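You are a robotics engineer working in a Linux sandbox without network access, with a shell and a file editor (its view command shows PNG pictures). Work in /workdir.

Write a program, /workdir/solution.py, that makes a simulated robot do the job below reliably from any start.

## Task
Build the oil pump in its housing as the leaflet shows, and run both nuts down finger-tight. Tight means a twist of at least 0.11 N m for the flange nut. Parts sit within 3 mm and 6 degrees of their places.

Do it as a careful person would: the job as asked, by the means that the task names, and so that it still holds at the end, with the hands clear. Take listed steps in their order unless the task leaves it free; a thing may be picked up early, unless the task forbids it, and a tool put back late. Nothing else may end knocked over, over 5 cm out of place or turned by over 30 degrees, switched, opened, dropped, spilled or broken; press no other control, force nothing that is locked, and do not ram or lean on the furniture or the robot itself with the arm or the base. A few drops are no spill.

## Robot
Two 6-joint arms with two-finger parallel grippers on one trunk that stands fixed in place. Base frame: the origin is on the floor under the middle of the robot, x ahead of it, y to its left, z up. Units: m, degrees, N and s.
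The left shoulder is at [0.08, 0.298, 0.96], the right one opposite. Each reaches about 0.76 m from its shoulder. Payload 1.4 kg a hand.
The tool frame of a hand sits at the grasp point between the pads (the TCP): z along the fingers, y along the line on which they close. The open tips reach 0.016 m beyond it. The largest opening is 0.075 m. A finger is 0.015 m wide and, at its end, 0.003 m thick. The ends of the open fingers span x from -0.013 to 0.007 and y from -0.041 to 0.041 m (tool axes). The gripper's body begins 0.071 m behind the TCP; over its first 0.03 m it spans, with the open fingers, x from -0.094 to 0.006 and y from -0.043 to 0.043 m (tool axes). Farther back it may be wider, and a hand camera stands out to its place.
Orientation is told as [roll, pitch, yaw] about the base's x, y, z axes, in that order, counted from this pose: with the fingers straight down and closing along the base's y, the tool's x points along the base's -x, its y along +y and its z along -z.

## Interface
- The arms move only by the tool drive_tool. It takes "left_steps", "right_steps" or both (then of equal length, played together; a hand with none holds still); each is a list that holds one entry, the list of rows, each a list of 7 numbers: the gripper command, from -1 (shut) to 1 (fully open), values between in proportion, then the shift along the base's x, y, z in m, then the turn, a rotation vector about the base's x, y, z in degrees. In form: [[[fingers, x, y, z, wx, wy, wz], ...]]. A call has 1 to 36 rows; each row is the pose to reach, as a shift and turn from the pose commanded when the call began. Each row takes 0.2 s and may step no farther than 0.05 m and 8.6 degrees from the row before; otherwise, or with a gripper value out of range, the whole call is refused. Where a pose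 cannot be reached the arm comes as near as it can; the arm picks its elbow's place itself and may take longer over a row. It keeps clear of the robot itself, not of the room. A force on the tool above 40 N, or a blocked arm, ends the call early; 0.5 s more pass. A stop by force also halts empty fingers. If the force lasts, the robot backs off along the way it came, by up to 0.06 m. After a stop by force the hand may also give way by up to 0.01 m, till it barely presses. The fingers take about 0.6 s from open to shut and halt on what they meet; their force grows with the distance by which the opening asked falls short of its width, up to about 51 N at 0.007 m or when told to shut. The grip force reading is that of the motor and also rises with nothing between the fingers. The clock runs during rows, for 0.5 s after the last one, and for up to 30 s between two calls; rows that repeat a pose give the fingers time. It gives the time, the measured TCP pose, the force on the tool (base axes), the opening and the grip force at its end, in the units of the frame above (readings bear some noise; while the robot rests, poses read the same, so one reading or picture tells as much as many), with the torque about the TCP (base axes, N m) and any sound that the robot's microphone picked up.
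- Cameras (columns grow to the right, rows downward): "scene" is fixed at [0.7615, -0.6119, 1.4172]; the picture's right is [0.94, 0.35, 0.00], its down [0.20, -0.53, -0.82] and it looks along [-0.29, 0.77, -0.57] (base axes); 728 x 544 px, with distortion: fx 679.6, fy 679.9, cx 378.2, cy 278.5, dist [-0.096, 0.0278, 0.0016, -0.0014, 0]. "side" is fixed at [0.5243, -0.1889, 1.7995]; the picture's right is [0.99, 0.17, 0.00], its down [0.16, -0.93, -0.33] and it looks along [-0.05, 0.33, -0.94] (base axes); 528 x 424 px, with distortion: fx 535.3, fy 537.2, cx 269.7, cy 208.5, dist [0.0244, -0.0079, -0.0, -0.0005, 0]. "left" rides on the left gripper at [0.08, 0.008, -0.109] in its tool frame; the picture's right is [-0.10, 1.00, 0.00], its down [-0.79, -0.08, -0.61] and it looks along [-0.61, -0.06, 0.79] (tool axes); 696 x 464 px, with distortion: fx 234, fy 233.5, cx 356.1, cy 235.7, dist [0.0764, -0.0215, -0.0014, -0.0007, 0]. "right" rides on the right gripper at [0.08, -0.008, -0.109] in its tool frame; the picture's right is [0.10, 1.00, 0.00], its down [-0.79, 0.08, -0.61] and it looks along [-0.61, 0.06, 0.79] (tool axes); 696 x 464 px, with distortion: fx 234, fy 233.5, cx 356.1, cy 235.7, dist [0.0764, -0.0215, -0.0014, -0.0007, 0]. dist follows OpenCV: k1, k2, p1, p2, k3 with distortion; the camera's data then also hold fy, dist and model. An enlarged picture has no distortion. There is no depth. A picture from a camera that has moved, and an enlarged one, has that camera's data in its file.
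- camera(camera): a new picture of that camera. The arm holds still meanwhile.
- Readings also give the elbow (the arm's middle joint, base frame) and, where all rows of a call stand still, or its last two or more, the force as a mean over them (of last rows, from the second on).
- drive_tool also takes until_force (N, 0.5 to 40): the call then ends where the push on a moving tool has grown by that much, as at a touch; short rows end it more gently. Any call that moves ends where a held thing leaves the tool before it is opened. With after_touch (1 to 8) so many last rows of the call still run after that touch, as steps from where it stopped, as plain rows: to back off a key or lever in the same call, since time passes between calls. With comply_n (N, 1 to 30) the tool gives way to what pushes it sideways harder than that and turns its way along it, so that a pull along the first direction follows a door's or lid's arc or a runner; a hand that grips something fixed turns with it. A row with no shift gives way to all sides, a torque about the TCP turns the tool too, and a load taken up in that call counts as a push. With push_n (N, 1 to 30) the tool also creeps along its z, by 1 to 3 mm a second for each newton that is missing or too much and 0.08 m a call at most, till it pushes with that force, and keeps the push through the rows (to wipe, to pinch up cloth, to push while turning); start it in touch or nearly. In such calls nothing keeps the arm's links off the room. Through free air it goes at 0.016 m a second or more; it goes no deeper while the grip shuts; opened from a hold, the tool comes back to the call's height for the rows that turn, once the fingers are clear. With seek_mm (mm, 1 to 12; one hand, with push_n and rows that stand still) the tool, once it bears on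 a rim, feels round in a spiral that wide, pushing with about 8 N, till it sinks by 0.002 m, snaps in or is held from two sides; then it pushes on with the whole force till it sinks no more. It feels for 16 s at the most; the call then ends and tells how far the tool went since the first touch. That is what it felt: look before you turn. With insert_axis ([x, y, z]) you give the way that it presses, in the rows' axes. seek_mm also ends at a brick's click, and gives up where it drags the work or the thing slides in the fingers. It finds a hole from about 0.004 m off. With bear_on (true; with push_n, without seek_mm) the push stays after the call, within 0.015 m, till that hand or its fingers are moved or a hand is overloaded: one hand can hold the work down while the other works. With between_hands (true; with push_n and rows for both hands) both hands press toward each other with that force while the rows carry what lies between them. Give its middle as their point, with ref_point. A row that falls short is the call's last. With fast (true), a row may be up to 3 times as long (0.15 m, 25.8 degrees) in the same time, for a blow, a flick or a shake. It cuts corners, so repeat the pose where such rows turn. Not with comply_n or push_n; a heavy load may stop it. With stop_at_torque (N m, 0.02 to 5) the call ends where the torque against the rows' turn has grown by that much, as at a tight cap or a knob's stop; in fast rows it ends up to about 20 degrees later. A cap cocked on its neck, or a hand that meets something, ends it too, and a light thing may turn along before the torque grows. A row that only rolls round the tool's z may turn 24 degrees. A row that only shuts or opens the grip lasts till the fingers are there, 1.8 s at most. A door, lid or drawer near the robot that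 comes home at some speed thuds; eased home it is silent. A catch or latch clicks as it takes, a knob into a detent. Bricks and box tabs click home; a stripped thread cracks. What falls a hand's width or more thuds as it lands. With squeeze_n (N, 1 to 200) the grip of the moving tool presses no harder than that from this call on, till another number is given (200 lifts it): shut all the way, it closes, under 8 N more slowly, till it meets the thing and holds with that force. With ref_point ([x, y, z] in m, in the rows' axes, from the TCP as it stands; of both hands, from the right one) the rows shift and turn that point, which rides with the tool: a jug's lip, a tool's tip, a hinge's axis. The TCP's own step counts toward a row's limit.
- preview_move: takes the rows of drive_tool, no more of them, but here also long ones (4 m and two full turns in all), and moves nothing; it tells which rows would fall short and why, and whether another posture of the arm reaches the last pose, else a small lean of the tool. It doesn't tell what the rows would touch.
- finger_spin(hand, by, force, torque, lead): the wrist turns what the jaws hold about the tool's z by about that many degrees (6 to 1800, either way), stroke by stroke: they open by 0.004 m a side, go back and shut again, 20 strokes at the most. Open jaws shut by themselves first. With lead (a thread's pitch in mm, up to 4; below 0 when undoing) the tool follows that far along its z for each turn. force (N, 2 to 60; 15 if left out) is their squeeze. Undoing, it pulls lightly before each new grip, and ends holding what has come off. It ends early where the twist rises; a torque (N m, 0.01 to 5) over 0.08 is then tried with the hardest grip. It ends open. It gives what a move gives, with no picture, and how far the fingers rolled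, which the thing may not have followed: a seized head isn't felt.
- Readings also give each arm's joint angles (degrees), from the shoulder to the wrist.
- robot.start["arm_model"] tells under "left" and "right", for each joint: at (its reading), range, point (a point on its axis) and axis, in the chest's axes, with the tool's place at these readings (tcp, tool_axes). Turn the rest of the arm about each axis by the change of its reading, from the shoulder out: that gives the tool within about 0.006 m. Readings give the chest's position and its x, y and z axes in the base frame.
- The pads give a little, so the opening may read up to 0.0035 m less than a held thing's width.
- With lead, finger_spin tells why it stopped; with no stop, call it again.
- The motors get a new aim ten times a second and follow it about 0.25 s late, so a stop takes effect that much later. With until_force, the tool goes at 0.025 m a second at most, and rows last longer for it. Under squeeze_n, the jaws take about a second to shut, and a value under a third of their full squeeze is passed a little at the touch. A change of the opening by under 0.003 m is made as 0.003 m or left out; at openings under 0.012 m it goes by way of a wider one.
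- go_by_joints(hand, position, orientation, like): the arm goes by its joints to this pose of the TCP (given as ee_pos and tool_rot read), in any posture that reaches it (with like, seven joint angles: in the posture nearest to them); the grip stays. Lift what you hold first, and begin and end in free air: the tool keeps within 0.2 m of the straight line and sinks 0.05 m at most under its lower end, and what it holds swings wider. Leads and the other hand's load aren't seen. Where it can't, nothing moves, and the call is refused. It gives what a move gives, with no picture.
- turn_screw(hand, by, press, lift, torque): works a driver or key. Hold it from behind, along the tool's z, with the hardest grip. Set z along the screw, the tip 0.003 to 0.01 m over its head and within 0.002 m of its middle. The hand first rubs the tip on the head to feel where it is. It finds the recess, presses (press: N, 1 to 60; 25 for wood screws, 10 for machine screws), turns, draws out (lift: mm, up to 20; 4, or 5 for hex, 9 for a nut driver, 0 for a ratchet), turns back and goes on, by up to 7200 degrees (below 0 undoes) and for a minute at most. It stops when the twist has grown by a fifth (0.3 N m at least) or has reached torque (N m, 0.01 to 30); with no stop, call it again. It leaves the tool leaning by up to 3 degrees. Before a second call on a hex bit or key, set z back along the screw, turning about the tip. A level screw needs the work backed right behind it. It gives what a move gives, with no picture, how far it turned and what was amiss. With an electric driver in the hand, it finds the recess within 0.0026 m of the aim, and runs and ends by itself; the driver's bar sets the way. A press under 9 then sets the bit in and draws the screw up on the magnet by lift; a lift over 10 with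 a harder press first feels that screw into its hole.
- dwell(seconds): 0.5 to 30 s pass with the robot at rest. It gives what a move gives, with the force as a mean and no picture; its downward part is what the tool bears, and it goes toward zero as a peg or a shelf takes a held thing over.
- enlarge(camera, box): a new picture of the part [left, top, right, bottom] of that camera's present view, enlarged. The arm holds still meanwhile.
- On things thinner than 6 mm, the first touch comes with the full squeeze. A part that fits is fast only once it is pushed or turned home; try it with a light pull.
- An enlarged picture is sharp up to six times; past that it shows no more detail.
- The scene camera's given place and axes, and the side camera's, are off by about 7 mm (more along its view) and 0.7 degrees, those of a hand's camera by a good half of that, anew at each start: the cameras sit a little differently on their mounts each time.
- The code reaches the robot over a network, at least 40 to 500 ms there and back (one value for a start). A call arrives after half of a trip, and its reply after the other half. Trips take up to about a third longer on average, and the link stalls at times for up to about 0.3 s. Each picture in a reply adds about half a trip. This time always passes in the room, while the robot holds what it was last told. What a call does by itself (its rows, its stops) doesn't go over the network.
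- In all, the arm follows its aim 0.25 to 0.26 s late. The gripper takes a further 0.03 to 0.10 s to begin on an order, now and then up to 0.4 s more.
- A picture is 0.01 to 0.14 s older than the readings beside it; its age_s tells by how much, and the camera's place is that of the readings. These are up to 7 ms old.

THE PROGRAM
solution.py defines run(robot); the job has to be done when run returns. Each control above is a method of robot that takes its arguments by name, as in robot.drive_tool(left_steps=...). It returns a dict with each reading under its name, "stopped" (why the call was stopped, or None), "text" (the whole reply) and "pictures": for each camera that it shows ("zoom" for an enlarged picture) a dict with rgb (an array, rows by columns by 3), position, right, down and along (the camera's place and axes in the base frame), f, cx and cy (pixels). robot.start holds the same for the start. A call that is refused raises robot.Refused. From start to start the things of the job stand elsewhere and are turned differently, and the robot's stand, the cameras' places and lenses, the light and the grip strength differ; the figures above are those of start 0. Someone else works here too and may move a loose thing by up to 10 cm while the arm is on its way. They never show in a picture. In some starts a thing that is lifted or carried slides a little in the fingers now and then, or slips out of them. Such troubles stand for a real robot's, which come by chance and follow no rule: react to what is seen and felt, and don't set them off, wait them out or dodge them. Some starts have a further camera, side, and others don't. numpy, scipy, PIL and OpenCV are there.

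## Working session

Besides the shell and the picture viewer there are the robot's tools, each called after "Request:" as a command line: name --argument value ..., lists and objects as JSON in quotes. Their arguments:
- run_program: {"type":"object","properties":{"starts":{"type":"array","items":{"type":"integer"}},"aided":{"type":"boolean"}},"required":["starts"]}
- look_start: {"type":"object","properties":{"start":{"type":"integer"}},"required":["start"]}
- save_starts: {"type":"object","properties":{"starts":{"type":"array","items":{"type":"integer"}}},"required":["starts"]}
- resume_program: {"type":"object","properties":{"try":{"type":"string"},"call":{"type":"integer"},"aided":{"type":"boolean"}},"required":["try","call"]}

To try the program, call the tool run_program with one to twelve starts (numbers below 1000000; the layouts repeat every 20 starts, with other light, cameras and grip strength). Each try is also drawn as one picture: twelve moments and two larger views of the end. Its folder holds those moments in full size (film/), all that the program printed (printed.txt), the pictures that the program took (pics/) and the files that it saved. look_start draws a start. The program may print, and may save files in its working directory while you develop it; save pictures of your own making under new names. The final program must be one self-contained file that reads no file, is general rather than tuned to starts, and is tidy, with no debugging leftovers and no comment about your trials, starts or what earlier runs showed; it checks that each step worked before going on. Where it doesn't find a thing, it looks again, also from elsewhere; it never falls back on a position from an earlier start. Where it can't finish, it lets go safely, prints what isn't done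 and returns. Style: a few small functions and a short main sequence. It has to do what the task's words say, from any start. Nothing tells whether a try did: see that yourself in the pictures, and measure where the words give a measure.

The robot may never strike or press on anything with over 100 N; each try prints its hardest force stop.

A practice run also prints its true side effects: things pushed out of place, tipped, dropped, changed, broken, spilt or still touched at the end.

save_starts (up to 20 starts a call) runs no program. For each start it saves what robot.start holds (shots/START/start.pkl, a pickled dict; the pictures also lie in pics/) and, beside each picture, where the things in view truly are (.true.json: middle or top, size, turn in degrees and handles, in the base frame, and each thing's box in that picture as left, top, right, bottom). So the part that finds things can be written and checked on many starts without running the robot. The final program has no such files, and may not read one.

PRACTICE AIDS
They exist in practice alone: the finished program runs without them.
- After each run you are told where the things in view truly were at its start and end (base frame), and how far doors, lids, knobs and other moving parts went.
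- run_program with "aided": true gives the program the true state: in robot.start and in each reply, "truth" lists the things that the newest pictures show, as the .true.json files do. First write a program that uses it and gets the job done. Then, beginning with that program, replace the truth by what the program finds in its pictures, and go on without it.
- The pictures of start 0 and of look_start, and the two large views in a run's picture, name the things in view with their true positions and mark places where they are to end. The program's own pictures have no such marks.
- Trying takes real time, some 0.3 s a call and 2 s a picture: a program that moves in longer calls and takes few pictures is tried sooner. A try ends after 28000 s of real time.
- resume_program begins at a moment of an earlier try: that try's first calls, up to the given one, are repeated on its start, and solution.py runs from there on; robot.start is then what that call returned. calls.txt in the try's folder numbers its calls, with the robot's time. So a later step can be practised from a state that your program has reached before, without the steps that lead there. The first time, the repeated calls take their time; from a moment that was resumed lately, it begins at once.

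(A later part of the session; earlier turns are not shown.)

```bash
cd /workdir; cat src/d_*.py src/e_*.py
```

```text
# ---------------------------------------------------------------- the arms

DOWN = turn(Y, np.pi)
JOINT_AXES = (Z, Y, Y, Y, X, Z)
LINKS = np.array([(0.02, 0, 0), (0, 0, 0.264), (0.245, 0, 0.06), (0, 0, -0.074), (0, 0, 0), (-0.044, 0, -0.1663)])
MASSES = np.array([0, 1.47, 0.98, 0.47, 0.4, 0.7])
MASS_CENTRES = np.array([(0, 0, 0), (0, 0, 0.13), (0.12, 0, 0.054), (0, 0, -0.05), (0, 0, -0.04), (0, 0, -0.08)])
JOINT_RANGE = np.array([[-140, -80, -56, -170, -80, -112], [140, 110, 78, -6, 80, 112]]) * DEG
FRICTION = np.array([0.4, 1.65, 1.0, 0.92, 0.78, 0.67]) * DEG
PLAY = np.array([0.11, 0, 0, 0.03, 0.05, 0.04]) * DEG
OPEN = 75 * MM
LIMBS = [Block(box(xs, (-38, 38), zs))  # upper arm, forearm and wrist, each in the frame of its joint
         for xs, zs in (((-35, 35), (-35, 300)), ((-20, 280), (28, 95)), ((-35, 88), (-110, 0)))]
FINGER = np.array([(16, 5.4, -3, 3.2), (-12, 6.6, -29, 7.3), (-56, 8.5, -70, 23)])  # z, front, back, thickness


def chain(joints):
    """The frames of the six joints and of the tool, in the arm's own base frame."""
    pose, frames = SAME, []
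    for i, axis in enumerate(JOINT_AXES):
        frames.append(pose @ turn(axis, joints[..., i]))
        pose = frames[-1] @ shift(*LINKS[i])
    return np.array(frames + [pose @ DOWN])


def solve_joints(pose):
    """The joint angles for one or many tool poses; out of reach, the elbow comes out straight."""
    flange = pose @ DOWN
    wrist = (flange @ shift(*-LINKS[5]))[..., :3, 3]
    swing = np.arctan2(wrist[..., Y], wrist[..., X])
    rest = turn(Z, -swing) @ flange
    pitch = np.arctan2(rest[..., 0, 2], rest[..., 2, 2])
    out = np.hypot(wrist[..., X], wrist[..., Y]) - LINKS[0, X] - LINKS[3, Z] * np.sin(pitch)
    up = wrist[..., Z] - LINKS[3, Z] * np.cos(pitch)
    a, b = norm(LINKS[1]), norm(LINKS[2])
    bend = np.arccos(np.clip((out ** 2 + up ** 2 - a * a - b * b) / (2 * a * b), -1, 1))
    shoulder = np.arctan2(out, up) - np.arctan2(b * np.sin(bend), a + b * np.cos(bend))
    elbow = bend - np.arctan2(LINKS[2, X], LINKS[2, Z])
    return np.stack([swing, shoulder, elbow, pitch - shoulder - elbow, -np.arcsin(np.clip(rest[..., 1, 2], -1, 1)),
                     np.arctan2(rest[..., 1, 0], rest[..., 1, 1])], -1)


def joint_room(joints):
    """How far the joints are inside their working range."""
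    return np.minimum(joints - JOINT_RANGE[0], JOINT_RANGE[1] - joints).min(-1)


def gravity_load(joints):
    frames = chain(joints)
    centres = [moved(frame, centre[None])[..., 0, :] for frame, centre in zip(frames, MASS_CENTRES)]
    levers = [sum(MASSES[k] * (centres[k] - frames[j][..., :3, 3]) for k in range(j, 6)) for j in range(6)]
    return np.stack([(np.cross(lever, [0, 0, -9.81]) * frame[..., :3, axis]).sum(-1)
                     for lever, frame, axis in zip(levers, frames, JOINT_AXES)], -1)


def hand_corners(width):
    """The convex pieces of a hand in its tool frame: four of the fingers, rail, motor and camera."""
    half = width / MM / 2
    pieces = [np.array([(x, side * y, z) for z, front, back, thick in FINGER[i:i + 2]
                        for y in (half, half + thick) for x in (front, back)])
              for i in (0, 1) for side in (1, -1)]
    return pieces + [box((-94, 8), (-52, 52), (-85, -56)), box((-76, -12), (-32, 32), (-270, -85)),
                     box((72, 104), (-25, 25), (-136, -104))]


def hand_blocks(width):
    """The pieces of a hand, a little enlarged, as things that block a view."""
    return [(Block(c + 0.5 * np.sign(c - c.mean(0))), SAME) for c in hand_corners(width)]


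def hand_skin(width):
    """Points all over a hand, densest at the fingertips."""
    skin, densities = [], 2 * [(9, 2, 5)] + 2 * [(6, 2, 6)] + [(7, 7, 2), (3, 3, 7), (4, 4, 4)]
    for corners, counts in zip(hand_corners(width), densities):
        shares = box(*(np.linspace(0, 1, n) for n in counts))[:, None]
        skin.append(np.where(box((0, 1), (0, 1), (0, 1)), shares, 1 - shares).prod(-1) @ corners)
    return np.vstack(skin) * MM


OPEN_HAND = hand_skin(OPEN)


def finger_edges(width):
    """The edges of the fingers that their own hand's camera sees against the bench."""
    corners = np.array([(8.1, 19.1, -44.3), (6.7, 7.3, -12.3), (5.6, 3.85, 11.7), (5.4, 3.2, 15.7), (5.4, 0.3, 15.7),
                        (-2.9, 0.2, 15.7), (-14.1, 0.06, 3.7), (-23.4, 0.54, -6.3), (-38.2, 1.64, -22.3)])
    fingers = [(corners + (0, width / MM / 2, 0)) * (1, side, 1) for side in (1, -1)]
    return Wire(*[line for f in fingers for line in zip(f, f[1:], (20, 14, 3, 4, 5, 10, 7, 10))])


def pose_path(start, end, step):
    """Poses on the straight way between two poses, about `step` apart, without the first."""
    way = gap(start, end)
    count = int(max(norm(way[:3]), 0.2 * norm(way[3:])) / step) + 1
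    return np.array([shift(*start[:3, 3]) @ twist(way * t) @ shift(*-start[:3, 3]) @ start
                     for t in np.linspace(0, 1, count + 1)[1:]])


class Calibration:
    """Where a hand and its camera truly are, fitted to all the camera's sightings of the jig.

    Six unknowns each for the camera's mount, the arm's base, the joints' offsets, their sag under
    load and their play. A state is the motors' angles and where the joints are in their play (-1 to 1).
    """
    DOUBT = np.r_[[0.004] * 3, [0.007] * 3, 0.02, 0.02, 0.008, 0.01, 0.01, 0.02, [0.035] * 6,
                  1e-6, 0.004, 0.004, 0.02, 0.02, 1e-6, 0.55 * PLAY + 1e-6]
    SLACK = 0.06 * DEG

    def __init__(self, base, mount):
        self.told = base, mount
        self.expected = np.vstack([np.zeros((4, 6)), PLAY])
        self.errors = self.expected.copy()
        self.prior = np.diag(self.DOUBT ** -2.0)
        self.cov = inv(self.prior)
        self.sightings, self.rest = [], np.zeros(6)

    @property
    def mount(self):
        return twist(self.errors[0]) @ self.told[1]

    @property
    def base(self):
        return self.told[0] @ twist(self.errors[1])

    @property
    def play(self):
        return self.errors[4]

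    def fitted_joints(self, state):
        joints = state[0] + self.errors[2]
        return joints + self.errors[3] * gravity_load(joints) + self.play * state[1]

    def nearby(self, angles):
        """What the fit left unexplained at the last sighting still holds near that posture."""
        last = self.sightings[-1][0][0] if self.sightings else 0
        return self.rest * np.exp(-norm(angles - last, axis=-1, keepdims=True) / (30 * DEG))

    def frames(self, state):
        return self.base @ chain(self.fitted_joints(state) + self.nearby(state[0]))

    def angles_for(self, pose):
        joints = solve_joints(inv(self.base) @ pose)
        angles = joints - self.errors[3] * gravity_load(joints - self.errors[3] * gravity_load(joints)) - self.errors[2]
        return angles - self.nearby(angles)

    def camera_and_rates(self, state):
        """The fitted camera pose, and its twist for each unknown."""
        joints = self.fitted_joints(state)
        frames = chain(joints)
        back = inv(frames[6] @ self.mount)
        by_joint = np.stack([adjoint(back @ frame)[:, 3 + axis] for frame, axis in zip(frames, JOINT_AXES)], 1)
        rates = adjoint(inv(self.mount)), adjoint(back), by_joint, by_joint * gravity_load(joints), by_joint * state[1]
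        return self.base @ inv(back), np.hstack(rates)

    def camera_cov(self, state):
        rates = self.camera_and_rates(state)[1]
        return rates @ self.cov @ rates.T + rates[:, 12:18] @ rates[:, 12:18].T * self.SLACK ** 2

    def set_mount(self, mount, cov):
        self.errors[0] = self.expected[0] = untwist(mount @ inv(self.told[1]))
        self.prior[:6, :6] = inv(cov + spread(0.3, 0.3, 0.1, 0.1)) + np.diag(self.DOUBT[:6] ** -2.0)

    def add(self, state, camera, cov):
        """Refits all unknowns with a new sighting, which replaces those from much the same state."""
        self.sightings = [(old, *seen) for old, *seen in self.sightings
                          if norm(old[0] - state[0]) > 8 * DEG or old[1][0] * state[1][0] < 0]
        self.sightings.append((state, camera, cov))
        for _ in range(3):
            stiffness, pull = self.prior.copy(), self.prior @ (self.expected - self.errors).ravel()
            for state, camera, cov in self.sightings:
                fitted, rates = self.camera_and_rates(state)
                slack = rates[:, 12:18] * self.SLACK
                weight, miss = inv(cov + slack @ slack.T), untwist(inv(fitted) @ camera)
                stiffness += rates.T @ weight @ rates
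                pull += rates.T @ weight @ miss
            self.cov = inv(stiffness)
            self.errors += (self.cov @ pull).reshape(5, 6)
        self.rest = self.SLACK * slack.T @ weight @ (miss - rates @ self.cov @ pull)


class Arm:
    """One arm. Its joints stick until the command leads them by their friction, so every move adds that lead."""

    def __init__(self, robot, name):
        self.robot, self.name, self.sign = robot, name, 1 if name == 'left' else -1
        self.shoulder = shift(0.06, 0.3 * self.sign, 0.96)
        self.lead = np.array([-FRICTION, FRICTION])
        self.way, self.trail, self.opening, self.aim_known = np.zeros(6), np.zeros(6), OPEN, False
        self.part = self.hold = self.origin = None  # what it carries, how, and from where
        self.motors = self.aim = self.read_motors(robot.start)
        self.lens = View(robot.start['pictures'][name])
        self.model = Calibration(self.shoulder, inv(self.nominal(self.motors)) @ self.lens.pose)
        self.read(robot.start)

    def nominal(self, angles):
        return self.shoulder @ chain(angles)[6]

    def read_motors(self, reply):
        """The joint readings, sharpened by the finer reading of the tool's position."""
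        signs = [-self.sign, 1, 1, 1, self.sign, self.sign]
        motors = (np.delete(reply[f'{self.name}_joint angles'], 2) - [0, 0, 90, 90, 90, 0]) * signs * DEG
        places = self.nominal(motors + 1e-5 * np.eye(7, 6))[:, :3, 3]
        rates, miss = (places[:6] - places[6]) / 1e-5, reply[f'{self.name}_ee_pos'] - places[6]
        return motors + rates @ np.linalg.solve(rates.T @ rates + 0.01 * np.eye(3), miss)

    def read(self, reply):
        motors = self.read_motors(reply)
        self.trail = np.clip(self.trail + (self.motors - motors) / np.maximum(self.model.play, 0.03 * DEG), -1, 1)
        self.reply, self.motors, self.width = reply, motors, reply[f'{self.name}_gripper_width']

    @property
    def state(self):
        return self.motors, self.trail

    @property
    def angles(self):
        return self.motors + self.model.play * self.trail

    @property
    def tool(self):
        return self.model.frames(self.state)[6]

    @property
    def camera(self):
        return self.tool @ self.model.mount

    @property
    def camera_cov(self):
        return self.model.camera_cov(self.state)

    @property
    def carried(self):
        """The pose of the part in the hand."""
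        return self.tool @ self.hold

    @property
    def holds(self):
        return self.part is not None and self.width > 5 * MM and self.reply[f'{self.name}_grip_force'] > 5

    def correct(self, camera, cov):
        self.model.add(self.state, camera, cov)

    def skeleton(self, angles):
        """Points along the links and on the hand."""
        frames = self.model.frames((angles, 0))
        return np.vstack([*np.linspace(frames[:-1, :3, 3], frames[1:, :3, 3], 6), moved(frames[6], OPEN_HAND[::8])])

    def blocks(self):
        """The arm as things that block a view; its camera comes last."""
        frames = self.model.frames(self.state)
        return [*zip(LIMBS, frames[1:]), *placed(frames[6], hand_blocks(self.width + self.holds * MM))]

    def take_over(self):
        """Makes the commanded pose known, by commanding the pose that the arm is in."""
        self.aim, self.aim_known, pose = self.motors, True, self.nominal(self.motors)
        angles = Rotation.from_matrix((pose @ DOWN)[:3, :3]).as_euler('xyz', degrees=True)
        self.read(self.robot.go_by_joints(hand=self.name, position=pose[:3, 3].tolist(),
                                          orientation=angles.tolist(), like=self.reply[f'{self.name}_joint angles']))

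    def send(self, aims, **options):
        """Plays joint aims as rows; True if they ended at a torque that was asked for."""
        rows = [self.aim]
        for aim in aims:
            step = gap(self.nominal(rows[-1]), self.nominal(aim))
            count = int(max(norm(step[:3]) / 0.047, norm(step[3:]) / (8.2 * DEG))) + 1
            rows += list(np.linspace(rows[-1], aim, count + 1)[1:])
        for chunk in np.array_split(rows[1:], (len(rows) + 34) // 36):
            shifts = [gap(self.nominal(self.aim), pose) / [1, 1, 1, DEG, DEG, DEG] for pose in self.nominal(chunk)]
            steps = np.insert(shifts, 0, 2 * self.opening / OPEN - 1, axis=1).tolist()
            self.read(self.robot.drive_tool(**{f'{self.name}_steps': [steps]}, **options))
            stopped = self.reply['stopped']
            self.aim = self.motors if stopped else chunk[-1]
            self.aim_known &= not stopped and 'out of reach' not in self.reply['text']
            if stopped and 'torque grew' in stopped:
                return True
            if stopped:
                raise Trouble(stopped)
        return False

    def leads(self, way):
        return self.lead.mean(0) + way * ((self.lead[1] - self.lead[0]) / 2 + self.model.play)

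    def resting(self, angles):
        """An aim that moves nothing but keeps the play taken up."""
        return angles + self.leads(self.way * [0.6, 0, 0, 0.3, 0.45, 0.4])

    def follow(self, path, free=True, **options):
        """Leads the joints along a path of angles. A free move also teaches the friction."""
        if not self.aim_known:
            self.take_over()
        steps = np.diff([self.angles, *path], axis=0)
        ways = np.clip(steps / (0.02 * DEG), -1, 1)
        self.way = np.where(abs(ways[-1]) == 1, ways[-1], self.way)
        aims = path + self.leads(ways) + np.clip(steps, -0.5 * DEG, 0.5 * DEG) * [0.4, -0.15, -0.15, 0.1, 0.4, 0.25]
        stopped = self.send([*aims, aims[-1], aims[-1], self.resting(path[-1])], **options)
        if free:
            note('lag', abs(path[-1] - self.angles).max() / DEG)  # DEV
            if abs(path[-1] - self.angles).max() > 4 * DEG:
                self.send([self.angles])
                self.aim_known = False
                raise Trouble(f'the {self.name} arm is held up')
            learnt = 0.5 * np.clip(path[-1] - self.angles, -0.4 * DEG, 0.4 * DEG)
            self.lead += learnt * [ways[-1] == -1, ways[-1] == 1]
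            self.lead = np.clip(self.lead, [-1.8 * FRICTION, 0.1 * FRICTION], [-0.1 * FRICTION, 1.8 * FRICTION])
        return stopped

    def glide(self, pose, step=4 * MM, free=True):
        path = self.model.angles_for(pose_path(self.tool, pose, step))
        self.follow(path + self.angles - self.model.angles_for(self.tool), free)

    def nudge(self, goal, point, tolerance):
        """One small step of a frame in the hand toward a goal, by as few joints as pay off."""
        frames = self.model.frames(self.state)
        here = frames[6] @ point
        axes = frames[range(6), :3, JOINT_AXES]
        rates = np.c_[np.cross(axes, here[:3, 3] - frames[:6, :3, 3]), axes].T / tolerance[:, None]
        miss, scatter = gap(here, goal) / tolerance, np.array([0.06, 0.15, 0.2, 0.1, 0.06, 0.08]) * DEG
        options = []
        for used in box((0, 1), (0, 1), (0, 1))[np.indices((8, 8)).reshape(2, -1).T[1:]].reshape(-1, 6):
            step = np.linalg.lstsq(rates * used, miss, rcond=None)[0]
            options.append((30 * np.sum((miss - rates @ step) ** 4) + norm(rates * used * scatter) ** 2, step))
        self.follow(np.array([self.angles + min(options, key=lambda o: o[0])[1]]))

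    def settle(self, goal, point=SAME, across=0.7, up=0.8, tilt=0.8):
        """Nudges a frame in the hand to a goal; the tolerance (mm, degrees) widens the longer it takes.

        A hand that stays far off is touching something, and is left there.
        """
        tolerance, far_off = np.sqrt(np.diag(spread(across, up, tilt, tilt))), 0
        for count in range(16):
            miss = gap(self.tool @ point, goal)
            far_off = far_off + 1 if norm(miss[:3]) > 8 * MM else 0
            if abs(miss / tolerance).max() < 1 + (count / 10) ** 3 or far_off == 3:
                break
            self.nudge(goal, point, tolerance)

    def set_jaws(self, opening):
        self.opening = float(np.clip(opening, 0, OPEN))
        self.send([self.resting(self.angles)] * 3)


# ---------------------------------------------------------------- the bench

class FixedCamera:
    def __init__(self, robot, name):
        self.name, self.lens = name, View(robot.start['pictures'][name])
        self.camera, self.camera_cov, self.known = self.lens.pose, spread(12, 12, 0.6, 0.6), False

    def correct(self, camera, cov):
        self.camera, self.camera_cov, self.known = camera, cov, True


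class Bench:
    """The robot's arms and cameras, and all that is known of the things before them."""

    def __init__(self, robot):
        self.robot = robot
        self.arms = [Arm(robot, name) for name in ('left', 'right')]
        self.cameras = [FixedCamera(robot, name) for name in ('side', 'scene') if name in robot.start['pictures']]
        self.parts, self.holder = pump_parts(), Part('holder', HOLDER, 'wood', 90)
        self.jig = None

    @property
    def viewers(self):
        return self.arms + [camera for camera in self.cameras if camera.known]

    @property
    def loose(self):
        return [part for part in (*self.parts, self.holder) if not part.seated]

    def other(self, arm):
        return self.arms[arm is self.arms[0]]

    def yaw_of(self, pose):
        return heading((inv(self.jig) @ pose)[:, X])

    def things(self, without=None):
        known = [(p.body, p.pose) for p in (*self.parts, self.holder) if p is not without] + [(JIG, self.jig)]
        return [thing for thing in known if thing[1] is not None]

    def landmarks(self):
        """What the cameras take their bearings on, and what may hide it, in the jig's frame."""
        firm = [JIG] + [part.body for part in self.parts if part.seated and part.body is COVER]
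        return placed(inv(self.jig), [(body if body in firm else Screen(body), pose) for body, pose in self.things()])

    def obstacles(self, without=None, also=()):
        """A function that tells how far points are from all known things, the leaflet and the next workplace."""
        tree = cKDTree(np.vstack([moved(pose, body.skin) for body, pose in (*self.things(without), *also)]))

        def distance(points, limit):
            x, y, z = np.moveaxis(moved(inv(self.jig), points), -1, 0)
            leaflet = np.max([abs(x) - 0.2, LEAFLET + 0.3 * z - y, z - 0.27], axis=0)
            neighbour = np.max([NEIGHBOUR[X] - x, NEIGHBOUR[Y] - y, z - 0.05], axis=0)
            nearest = tree.query(points, distance_upper_bound=limit)[0]
            return np.min([nearest, leaflet, neighbour], axis=0).clip(0, limit)

        return distance

    def look(self, viewer, points=None):
        """A new picture from an arm or a fixed camera, enlarged to some points if they are given."""
        if points is None:
            view = View(self.robot.camera(camera=viewer.name)['pictures'][viewer.name])
        else:
            pixels, size = viewer.lens.lens(moved(inv(viewer.camera), points)), viewer.lens.size
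            half = np.clip(np.ptp(pixels, axis=0) / 2 + 6, size / 14, size / 2)
            centre = np.clip((pixels.min(0) + pixels.max(0)) / 2, half, size - half)
            corners = np.r_[centre - half, centre + half].astype(int).tolist()
            view = View(self.robot.enlarge(camera=viewer.name, box=corners)['pictures']['zoom'])
        view.pose = viewer.camera
        view.arms = [block for arm in self.arms for block in arm.blocks()[:-1 if arm is viewer else None]]
        return view

    def take_bearing(self, viewer, view):
        """Corrects a view, and the knowledge of its camera, by where the jig shows in it."""
        at_jig = adjoint(shift(*-self.jig[:3, 3]) @ view.pose)
        cov = 4 * at_jig @ viewer.camera_cov @ at_jig.T + spread(3, 3, 0.6, 0.6)
        rough = locate([view], self.landmarks(), self.jig, cov, (), min(3 * np.sqrt(np.trace(cov[:3, :3])), 0.08))
        fit = fit_edges([view], self.landmarks(), rough.pose, cov, (), (12, 8, 5, 3, 2))
        note('bearing', viewer.name, fit.quality, gap(self.jig, fit.pose))  # DEV
        if fit.quality < 0.5:
            snap('nobearing', [view], placed(fit.pose, self.landmarks()))  # DEV
            return False
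        view.pose = self.jig @ inv(fit.pose) @ view.pose
        viewer.correct(view.pose, inv(at_jig) @ fit.cov @ inv(at_jig).T)
        return True

    def look_around(self, *arms):
        """Whole pictures from some arms, which take their bearings on them, and from the fixed cameras."""
        views = [self.look(viewer) for viewer in self.viewers if viewer in (*arms, *self.cameras)]
        for arm, view in zip(arms, views):
            self.take_bearing(arm, view)
        return views

    def look_at_pump(self, viewers, part):
        """Enlarged views of the housing and of a part near it, from the viewers that get their bearings."""
        region = np.vstack([part.around(5 * MM), moved(self.jig, layers(CASING, PLATE, DECK) * MM)])
        views = [self.look(viewer, region) for viewer in viewers]
        return [view for viewer, view in zip(viewers, views) if self.take_bearing(viewer, view)]

    def refit(self, views, part, cov, reach, least=1):
        """Updates a part's pose from some views; False unless at least so many of them show it."""
        rough = locate(views, part.things, part.pose, cov, self.things(part), reach)
        fit = locate(views, part.things, rough.pose, cov, self.things(part), reach)
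        note('refit', part.name, np.round(fit.shares, 2), gap(part.pose, fit.pose))  # DEV
        snap('refit ' + part.name, views, placed(fit.pose, part.things), self.things(part))  # DEV
        shown = fit.quality > 0.45 and len(fit.shares) >= least
        if shown:
            part.pose = fit.pose
        return shown
```

```bash
cd /workdir; cat src/f_*.py src/h_*.py
```

```text
# ---------------------------------------------------------------- getting about

def hand_pose(point, yaw, tilt):
    """The tool at a point, its camera side turned away from `yaw` and its fingers leaning toward it."""
    return shift(*point) @ turn(Z, yaw) @ turn(Y, -tilt) @ DOWN


def clearance(obstacles, poses, skin):
    """How near a hand comes to anything in each pose; parts far from the fingers count as nearer."""
    points, margin = moved(poses, skin), 0.03 * np.maximum(norm(skin, axis=1) - 0.04, 0)
    return np.minimum(obstacles(points, 0.03) - margin, 3 * (points[..., Z] - BENCH_HEIGHT - 2 * margin)).min(-1)


def joint_path(arm, start, end):
    way = gap(arm.nominal(start), arm.nominal(end))
    t = np.linspace(0, 1, int(max(norm(way[:3]) / 0.025, abs(end - start).max() / (5 * DEG))) + 4)[1:, None]
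    return start + (end - start) * t * t * (3 - 2 * t)


def passing_angles(arm, poses):
    """Joint angles for poses on the way; where the arm does not reach one, the fingers lean as far as it takes."""
    leans = np.arange(-40, 41) * DEG
    outward = np.array([shift(*at) @ turn(Z, heading(at - arm.shoulder[:3, 3])) for at in poses[:, :3, 3]])
    angles = arm.model.angles_for(outward @ turn(Y, leans[:, None]) @ inv(outward) @ poses)
    strain = abs(leans)[:, None] - 20 * np.minimum(joint_room(angles) + 2 * DEG, 0)
    return np.clip(angles[strain.argmin(0), range(len(poses))], JOINT_RANGE[0] - 3 * DEG, JOINT_RANGE[1] + 2 * DEG)


def travel(bench, arm, goal):
    """Moves the hand up, across and down to a pose, as high as it takes to clear everything."""
    skin = np.vstack([OPEN_HAND] + ([moved(arm.hold, arm.part.body.skin)] if arm.part else []))[::2]
    start, obstacles = arm.tool, bench.obstacles(arm.part)
    for level in np.arange(0.05 if arm.part else 0.1, 0.3, 0.015) + BENCH_HEIGHT:
        lifted, above = (raised(pose, max(level - pose[Z, 3], 0)) for pose in (start, goal))
        across = joint_path(arm, *passing_angles(arm, np.array([lifted, above])))
        if clearance(obstacles, arm.model.frames((across, 0))[6], skin).min() > 18 * MM:
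            break
    up, down = (passing_angles(arm, pose_path(a, b, 9 * MM)) if abs(a - b).max() > MM else []
                for a, b in ((start, lifted), (above, goal)))
    arm.follow(np.array([*up, *across, *down]))
    note('travel', arm.name, level, gap(arm.tool, goal))  # DEV


def home_pose(arm):
    """Clear of the work, with the hand's camera overlooking it."""
    return hand_pose((0.3, 0.49 * arm.sign, 1.0), 5 * DEG * arm.sign, 18 * DEG)


def go_home(bench, *arms):
    for arm in arms:
        if norm(gap(arm.tool, home_pose(arm))[:3]) > 0.03:
            travel(bench, arm, home_pose(arm))
            arm.set_jaws(OPEN)
            arm.aim_known = False


def viewpoint(arm, target, aside, slant, distance):
    """The tool pose from which the hand's camera sees a point clear of its own fingers; angles in degrees."""
    yaw = heading(target - arm.shoulder[:3, 3]) + aside * DEG * arm.sign
    eye = hand_pose(target, yaw, slant * DEG) @ shift(z=-distance)
    return hand_pose(eye[:3, 3], yaw, (slant - 20) * DEG) @ shift(*-arm.model.mount[:3, 3])


def face(bench, arm, target, aside, slant, distance):
    """Brings a hand's camera to bear on a point, at more of a slant if the arm is too short."""
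    for extra in range(0, 44, 4):
        pose = viewpoint(arm, target, aside, min(slant + extra, 64), distance + extra * 3 * MM)
        if joint_room(arm.model.angles_for(pose)) > 5 * DEG:
            break
    travel(bench, arm, pose)


def find_fingers(bench, arm):
    """Finds how the camera sits on a hand, from where it sees the fingers."""
    things = [(finger_edges(arm.width), SAME)]
    view = bench.look(arm, moved(arm.tool, box((0, 0.015), (-0.065, 0.065), (-0.04, 0.03))))
    view.pose, view.arms = arm.model.mount, []
    starts = [shift(*view.pose[:3, Z] * depth * MM) for depth in (-8, 0, 8)]
    starts = [shift(*view.slide(placed(start, things), (), 18 * MM)[1]) @ start for start in starts]
    fit = best(fit_edges([view], things, start, spread(4, 4, 0.3, 0.3), prior=SAME) for start in starts)
    note('fingers', fit.quality, untwist(fit.pose))  # DEV
    if fit.quality > 0.6:
        arm.model.set_mount(inv(fit.pose) @ arm.model.mount, fit.cov)
    return fit.quality > 0.6


def calibrate(bench, arm):
    """Looks at the fingers, and at the jig from several sides."""
    mounted = False
    for sight in (0, 50, 0.4), (50, 35, 0.3), (0, 25, 0.28), (-50, 35, 0.3), (15, 62, 0.34):
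        face(bench, arm, raised(bench.jig, 0.03)[:3, 3], *sight)
        mounted = mounted or find_fingers(bench, arm)
        bench.take_bearing(arm, bench.look(arm))
    return mounted and len(arm.model.sightings) >= 3


# ---------------------------------------------------------------- choosing grips

SPINS = np.arange(0, 360, 6)
TILTS = np.r_[-90, -78, -42:42:6, 42:64:3, 78:115:12]  # those near 90 are for parts that lie on their side
JAW_GAP = 12 * MM
TRUNK_FRONT = 0.175


def grips_on(part):
    """All tool poses on a part, by spin about its axis and by tilt of the fingers."""
    leaning = turn(Y, -TILTS * DEG) @ DOWN
    tips = moved(leaning, box(FINGER[0, 1:3], [0], FINGER[0, :1]) * MM)
    leaning[:, X, 3] = np.where(TILTS > 0, 4.6 * MM - tips[..., X].max(1), -3.8 * MM - tips[..., X].min(1))
    leaning[:, Z, 3] = -tips[..., Z].min(1)
    leaning[abs(TILTS) > 70, Z, 3] += 12 * MM * (part.body is INNER_ROTOR)  # the fingers have to clear its lobes
    return shift(*np.r_[part.axis, part.tips] * MM) @ turn(Z, SPINS * DEG)[:, None] @ leaning


def grip_costs(bench, part, pose, obstacles, fine=False):
    """How awkward each grip is for each arm, with the part at a pose; `fine` work wants a well bent elbow."""
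    tools = pose @ grips_on(part)
    angles, higher = np.array([[arm.model.angles_for(raised(tools, up)) for arm in bench.arms] for up in (0, 0.035)])
    room = np.minimum(joint_room(angles), joint_room(higher)) + 2 * DEG
    usable = (room > 0).any(0) & (abs(tools[..., Z, Y]) < 0.3) & (tools[..., Z, Z] < -0.3)
    usable &= moved(tools, np.vstack(hand_corners(OPEN)) * MM)[..., X].min(-1) > TRUNK_FRONT
    clear = np.zeros(usable.shape)
    clear[usable] = clearance(obstacles, tools[usable], hand_skin(part.width * MM + JAW_GAP))
    cost = (4.2 * np.exp(-room / (6 * DEG)) + (1 + 3 * fine) * np.exp((JOINT_RANGE[0, 2] - angles[..., 2]) / (25 * DEG))
            + (angles[..., 5] / (70 * DEG)) ** 2 + ((TILTS - 22) / 25) ** 2 + 30 * np.exp(-clear / (2.5 * MM))
            + (tools[..., Z, Y] / 0.1) ** 2 + 20 * (TILTS < -60))
    for tried in part.tried:
        cost += 2 * np.exp(-norm((tools - tried) * [2, 2, 2, 50], axis=(-2, -1)) ** 2)
    return np.where((room > 0) & (clear > 1 * MM), cost, np.inf)


def off_flats(part):
    """A nut is best taken by its flats."""
    return 1.0 * ((SPINS % 60 != 30) & (part.body is NUT))[:, None]


def seat_pose(bench, part, height=None, yaw=0.0):
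    x, y, z = part.seat
    return bench.jig @ shift(x * MM, y * MM, (z if height is None else height) * MM) @ turn(Z, yaw)


def turned_stations(bench, part, pose, obstacles, step, fine=False):
    """(pose, grip costs) of an upright part, turned in steps of some degrees about the axis of its grips."""
    costs, axis = grip_costs(bench, part, pose, obstacles, fine), shift(*np.multiply(part.axis, MM))
    return [(pose @ axis @ turn(Z, yaw * DEG) @ inv(axis), np.roll(costs, -yaw // 6, axis=1))
            for yaw in range(0, 360, step)]


def free_spots(obstacles, radius):
    """A few clear places on the bench, apart from each other, the most central first."""
    spots, chosen = box(np.arange(0.32, 0.6, 0.02), np.arange(-0.3, 0.31, 0.02), [BENCH_HEIGHT]), []
    room = obstacles(spots, radius)
    for spot in sorted(spots[room == room.max()], key=lambda spot: norm(spot[:2] - (0.36, 0))):
        if all(norm(spot - other) > 0.11 for other in chosen):
            chosen.append(spot)
    return chosen[:7]


def layovers(bench, part, start, obstacles, room):
    """Stations on the bench where a part can be taken anew: standing, or lying as it does now but turned."""
    stations = []
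    for spot in free_spots(obstacles, part.body.radius + room):
        stations += turned_stations(bench, part, shift(*spot), obstacles, 12)
        for yaw in SPINS[::5] if part.lies else ():
            pose = shift(*spot[:2]) @ turn(Z, yaw * DEG) @ shift(*-start[:2, 3]) @ start
            pose = raised(pose, BENCH_HEIGHT - moved(pose, part.body.skin)[:, Z].min())
            stations.append((pose, grip_costs(bench, part, pose, obstacles)))
    return stations


@dataclass
class Leg:
    """One carry of a part."""
    part: Part
    arm: Arm
    grip: np.ndarray
    start: np.ndarray
    goal: np.ndarray
    to_seat: bool
    cost: float


def easiest_leg(bench, part, start, obstacles, seats, stops):
    take, stations = grip_costs(bench, part, start, obstacles) + off_flats(part), seats + stops
    totals = np.array([take + costs for _, costs in stations])
    goal, arm, spin, tilt = np.unravel_index(totals.argmin(), totals.shape)
    note('plan', part.name, totals.min(), bench.arms[arm].name, SPINS[spin], TILTS[tilt], goal < len(seats), stations[goal][0][:3, 3])  # DEV
    grip = grips_on(part)[spin, tilt]
    return Leg(part, bench.arms[arm], grip, start, stations[goal][0], goal < len(seats), totals.min())


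def leg_to_seat(bench, part, start):
    """The first leg of the easiest way to the seat."""
    obstacles = bench.obstacles(part)
    seats = turned_stations(bench, part, seat_pose(bench, part, part.release + 6), obstacles,
                            part.period if part.keyed else 6, fine=True)
    leg = easiest_leg(bench, part, start, obstacles, seats, [])
    if leg.cost < 8:
        return leg
    places, stops = layovers(bench, part, start, obstacles, 0.03), []
    for _ in range(2):
        onward = np.min([costs for _, costs in seats + stops], axis=0) + off_flats(part)
        stops = [(pose, costs + (costs + onward).min() + 2) for pose, costs in places]
    return easiest_leg(bench, part, start, obstacles, seats, stops)


def leg_aside(bench, part):
    obstacles = bench.obstacles(part)
    return easiest_leg(bench, part, part.pose, obstacles, [], layovers(bench, part, part.pose, obstacles, 0.06))


def plan_leg(bench, part):
    """The next carry toward seating a part; if other parts hem it in, one of them is set aside first."""
    onward = min((leg_to_seat(bench, part, start) for start in part.equivalents), key=lambda leg: leg.cost)
    crowd = [other for other in bench.parts if other is not part and not other.seated and other.pose is not None
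             and norm(moved(part.pose, part.body.skin) - other.pose[:3, 3], axis=1).min() < other.body.radius + 0.04]
    for leg in itertools.chain([onward], (leg_aside(bench, other) for other in crowd)):
        if leg.cost < np.inf:
            leg.part.pose = leg.start
            return leg
    raise part.lost('cannot be gripped where it is')
```

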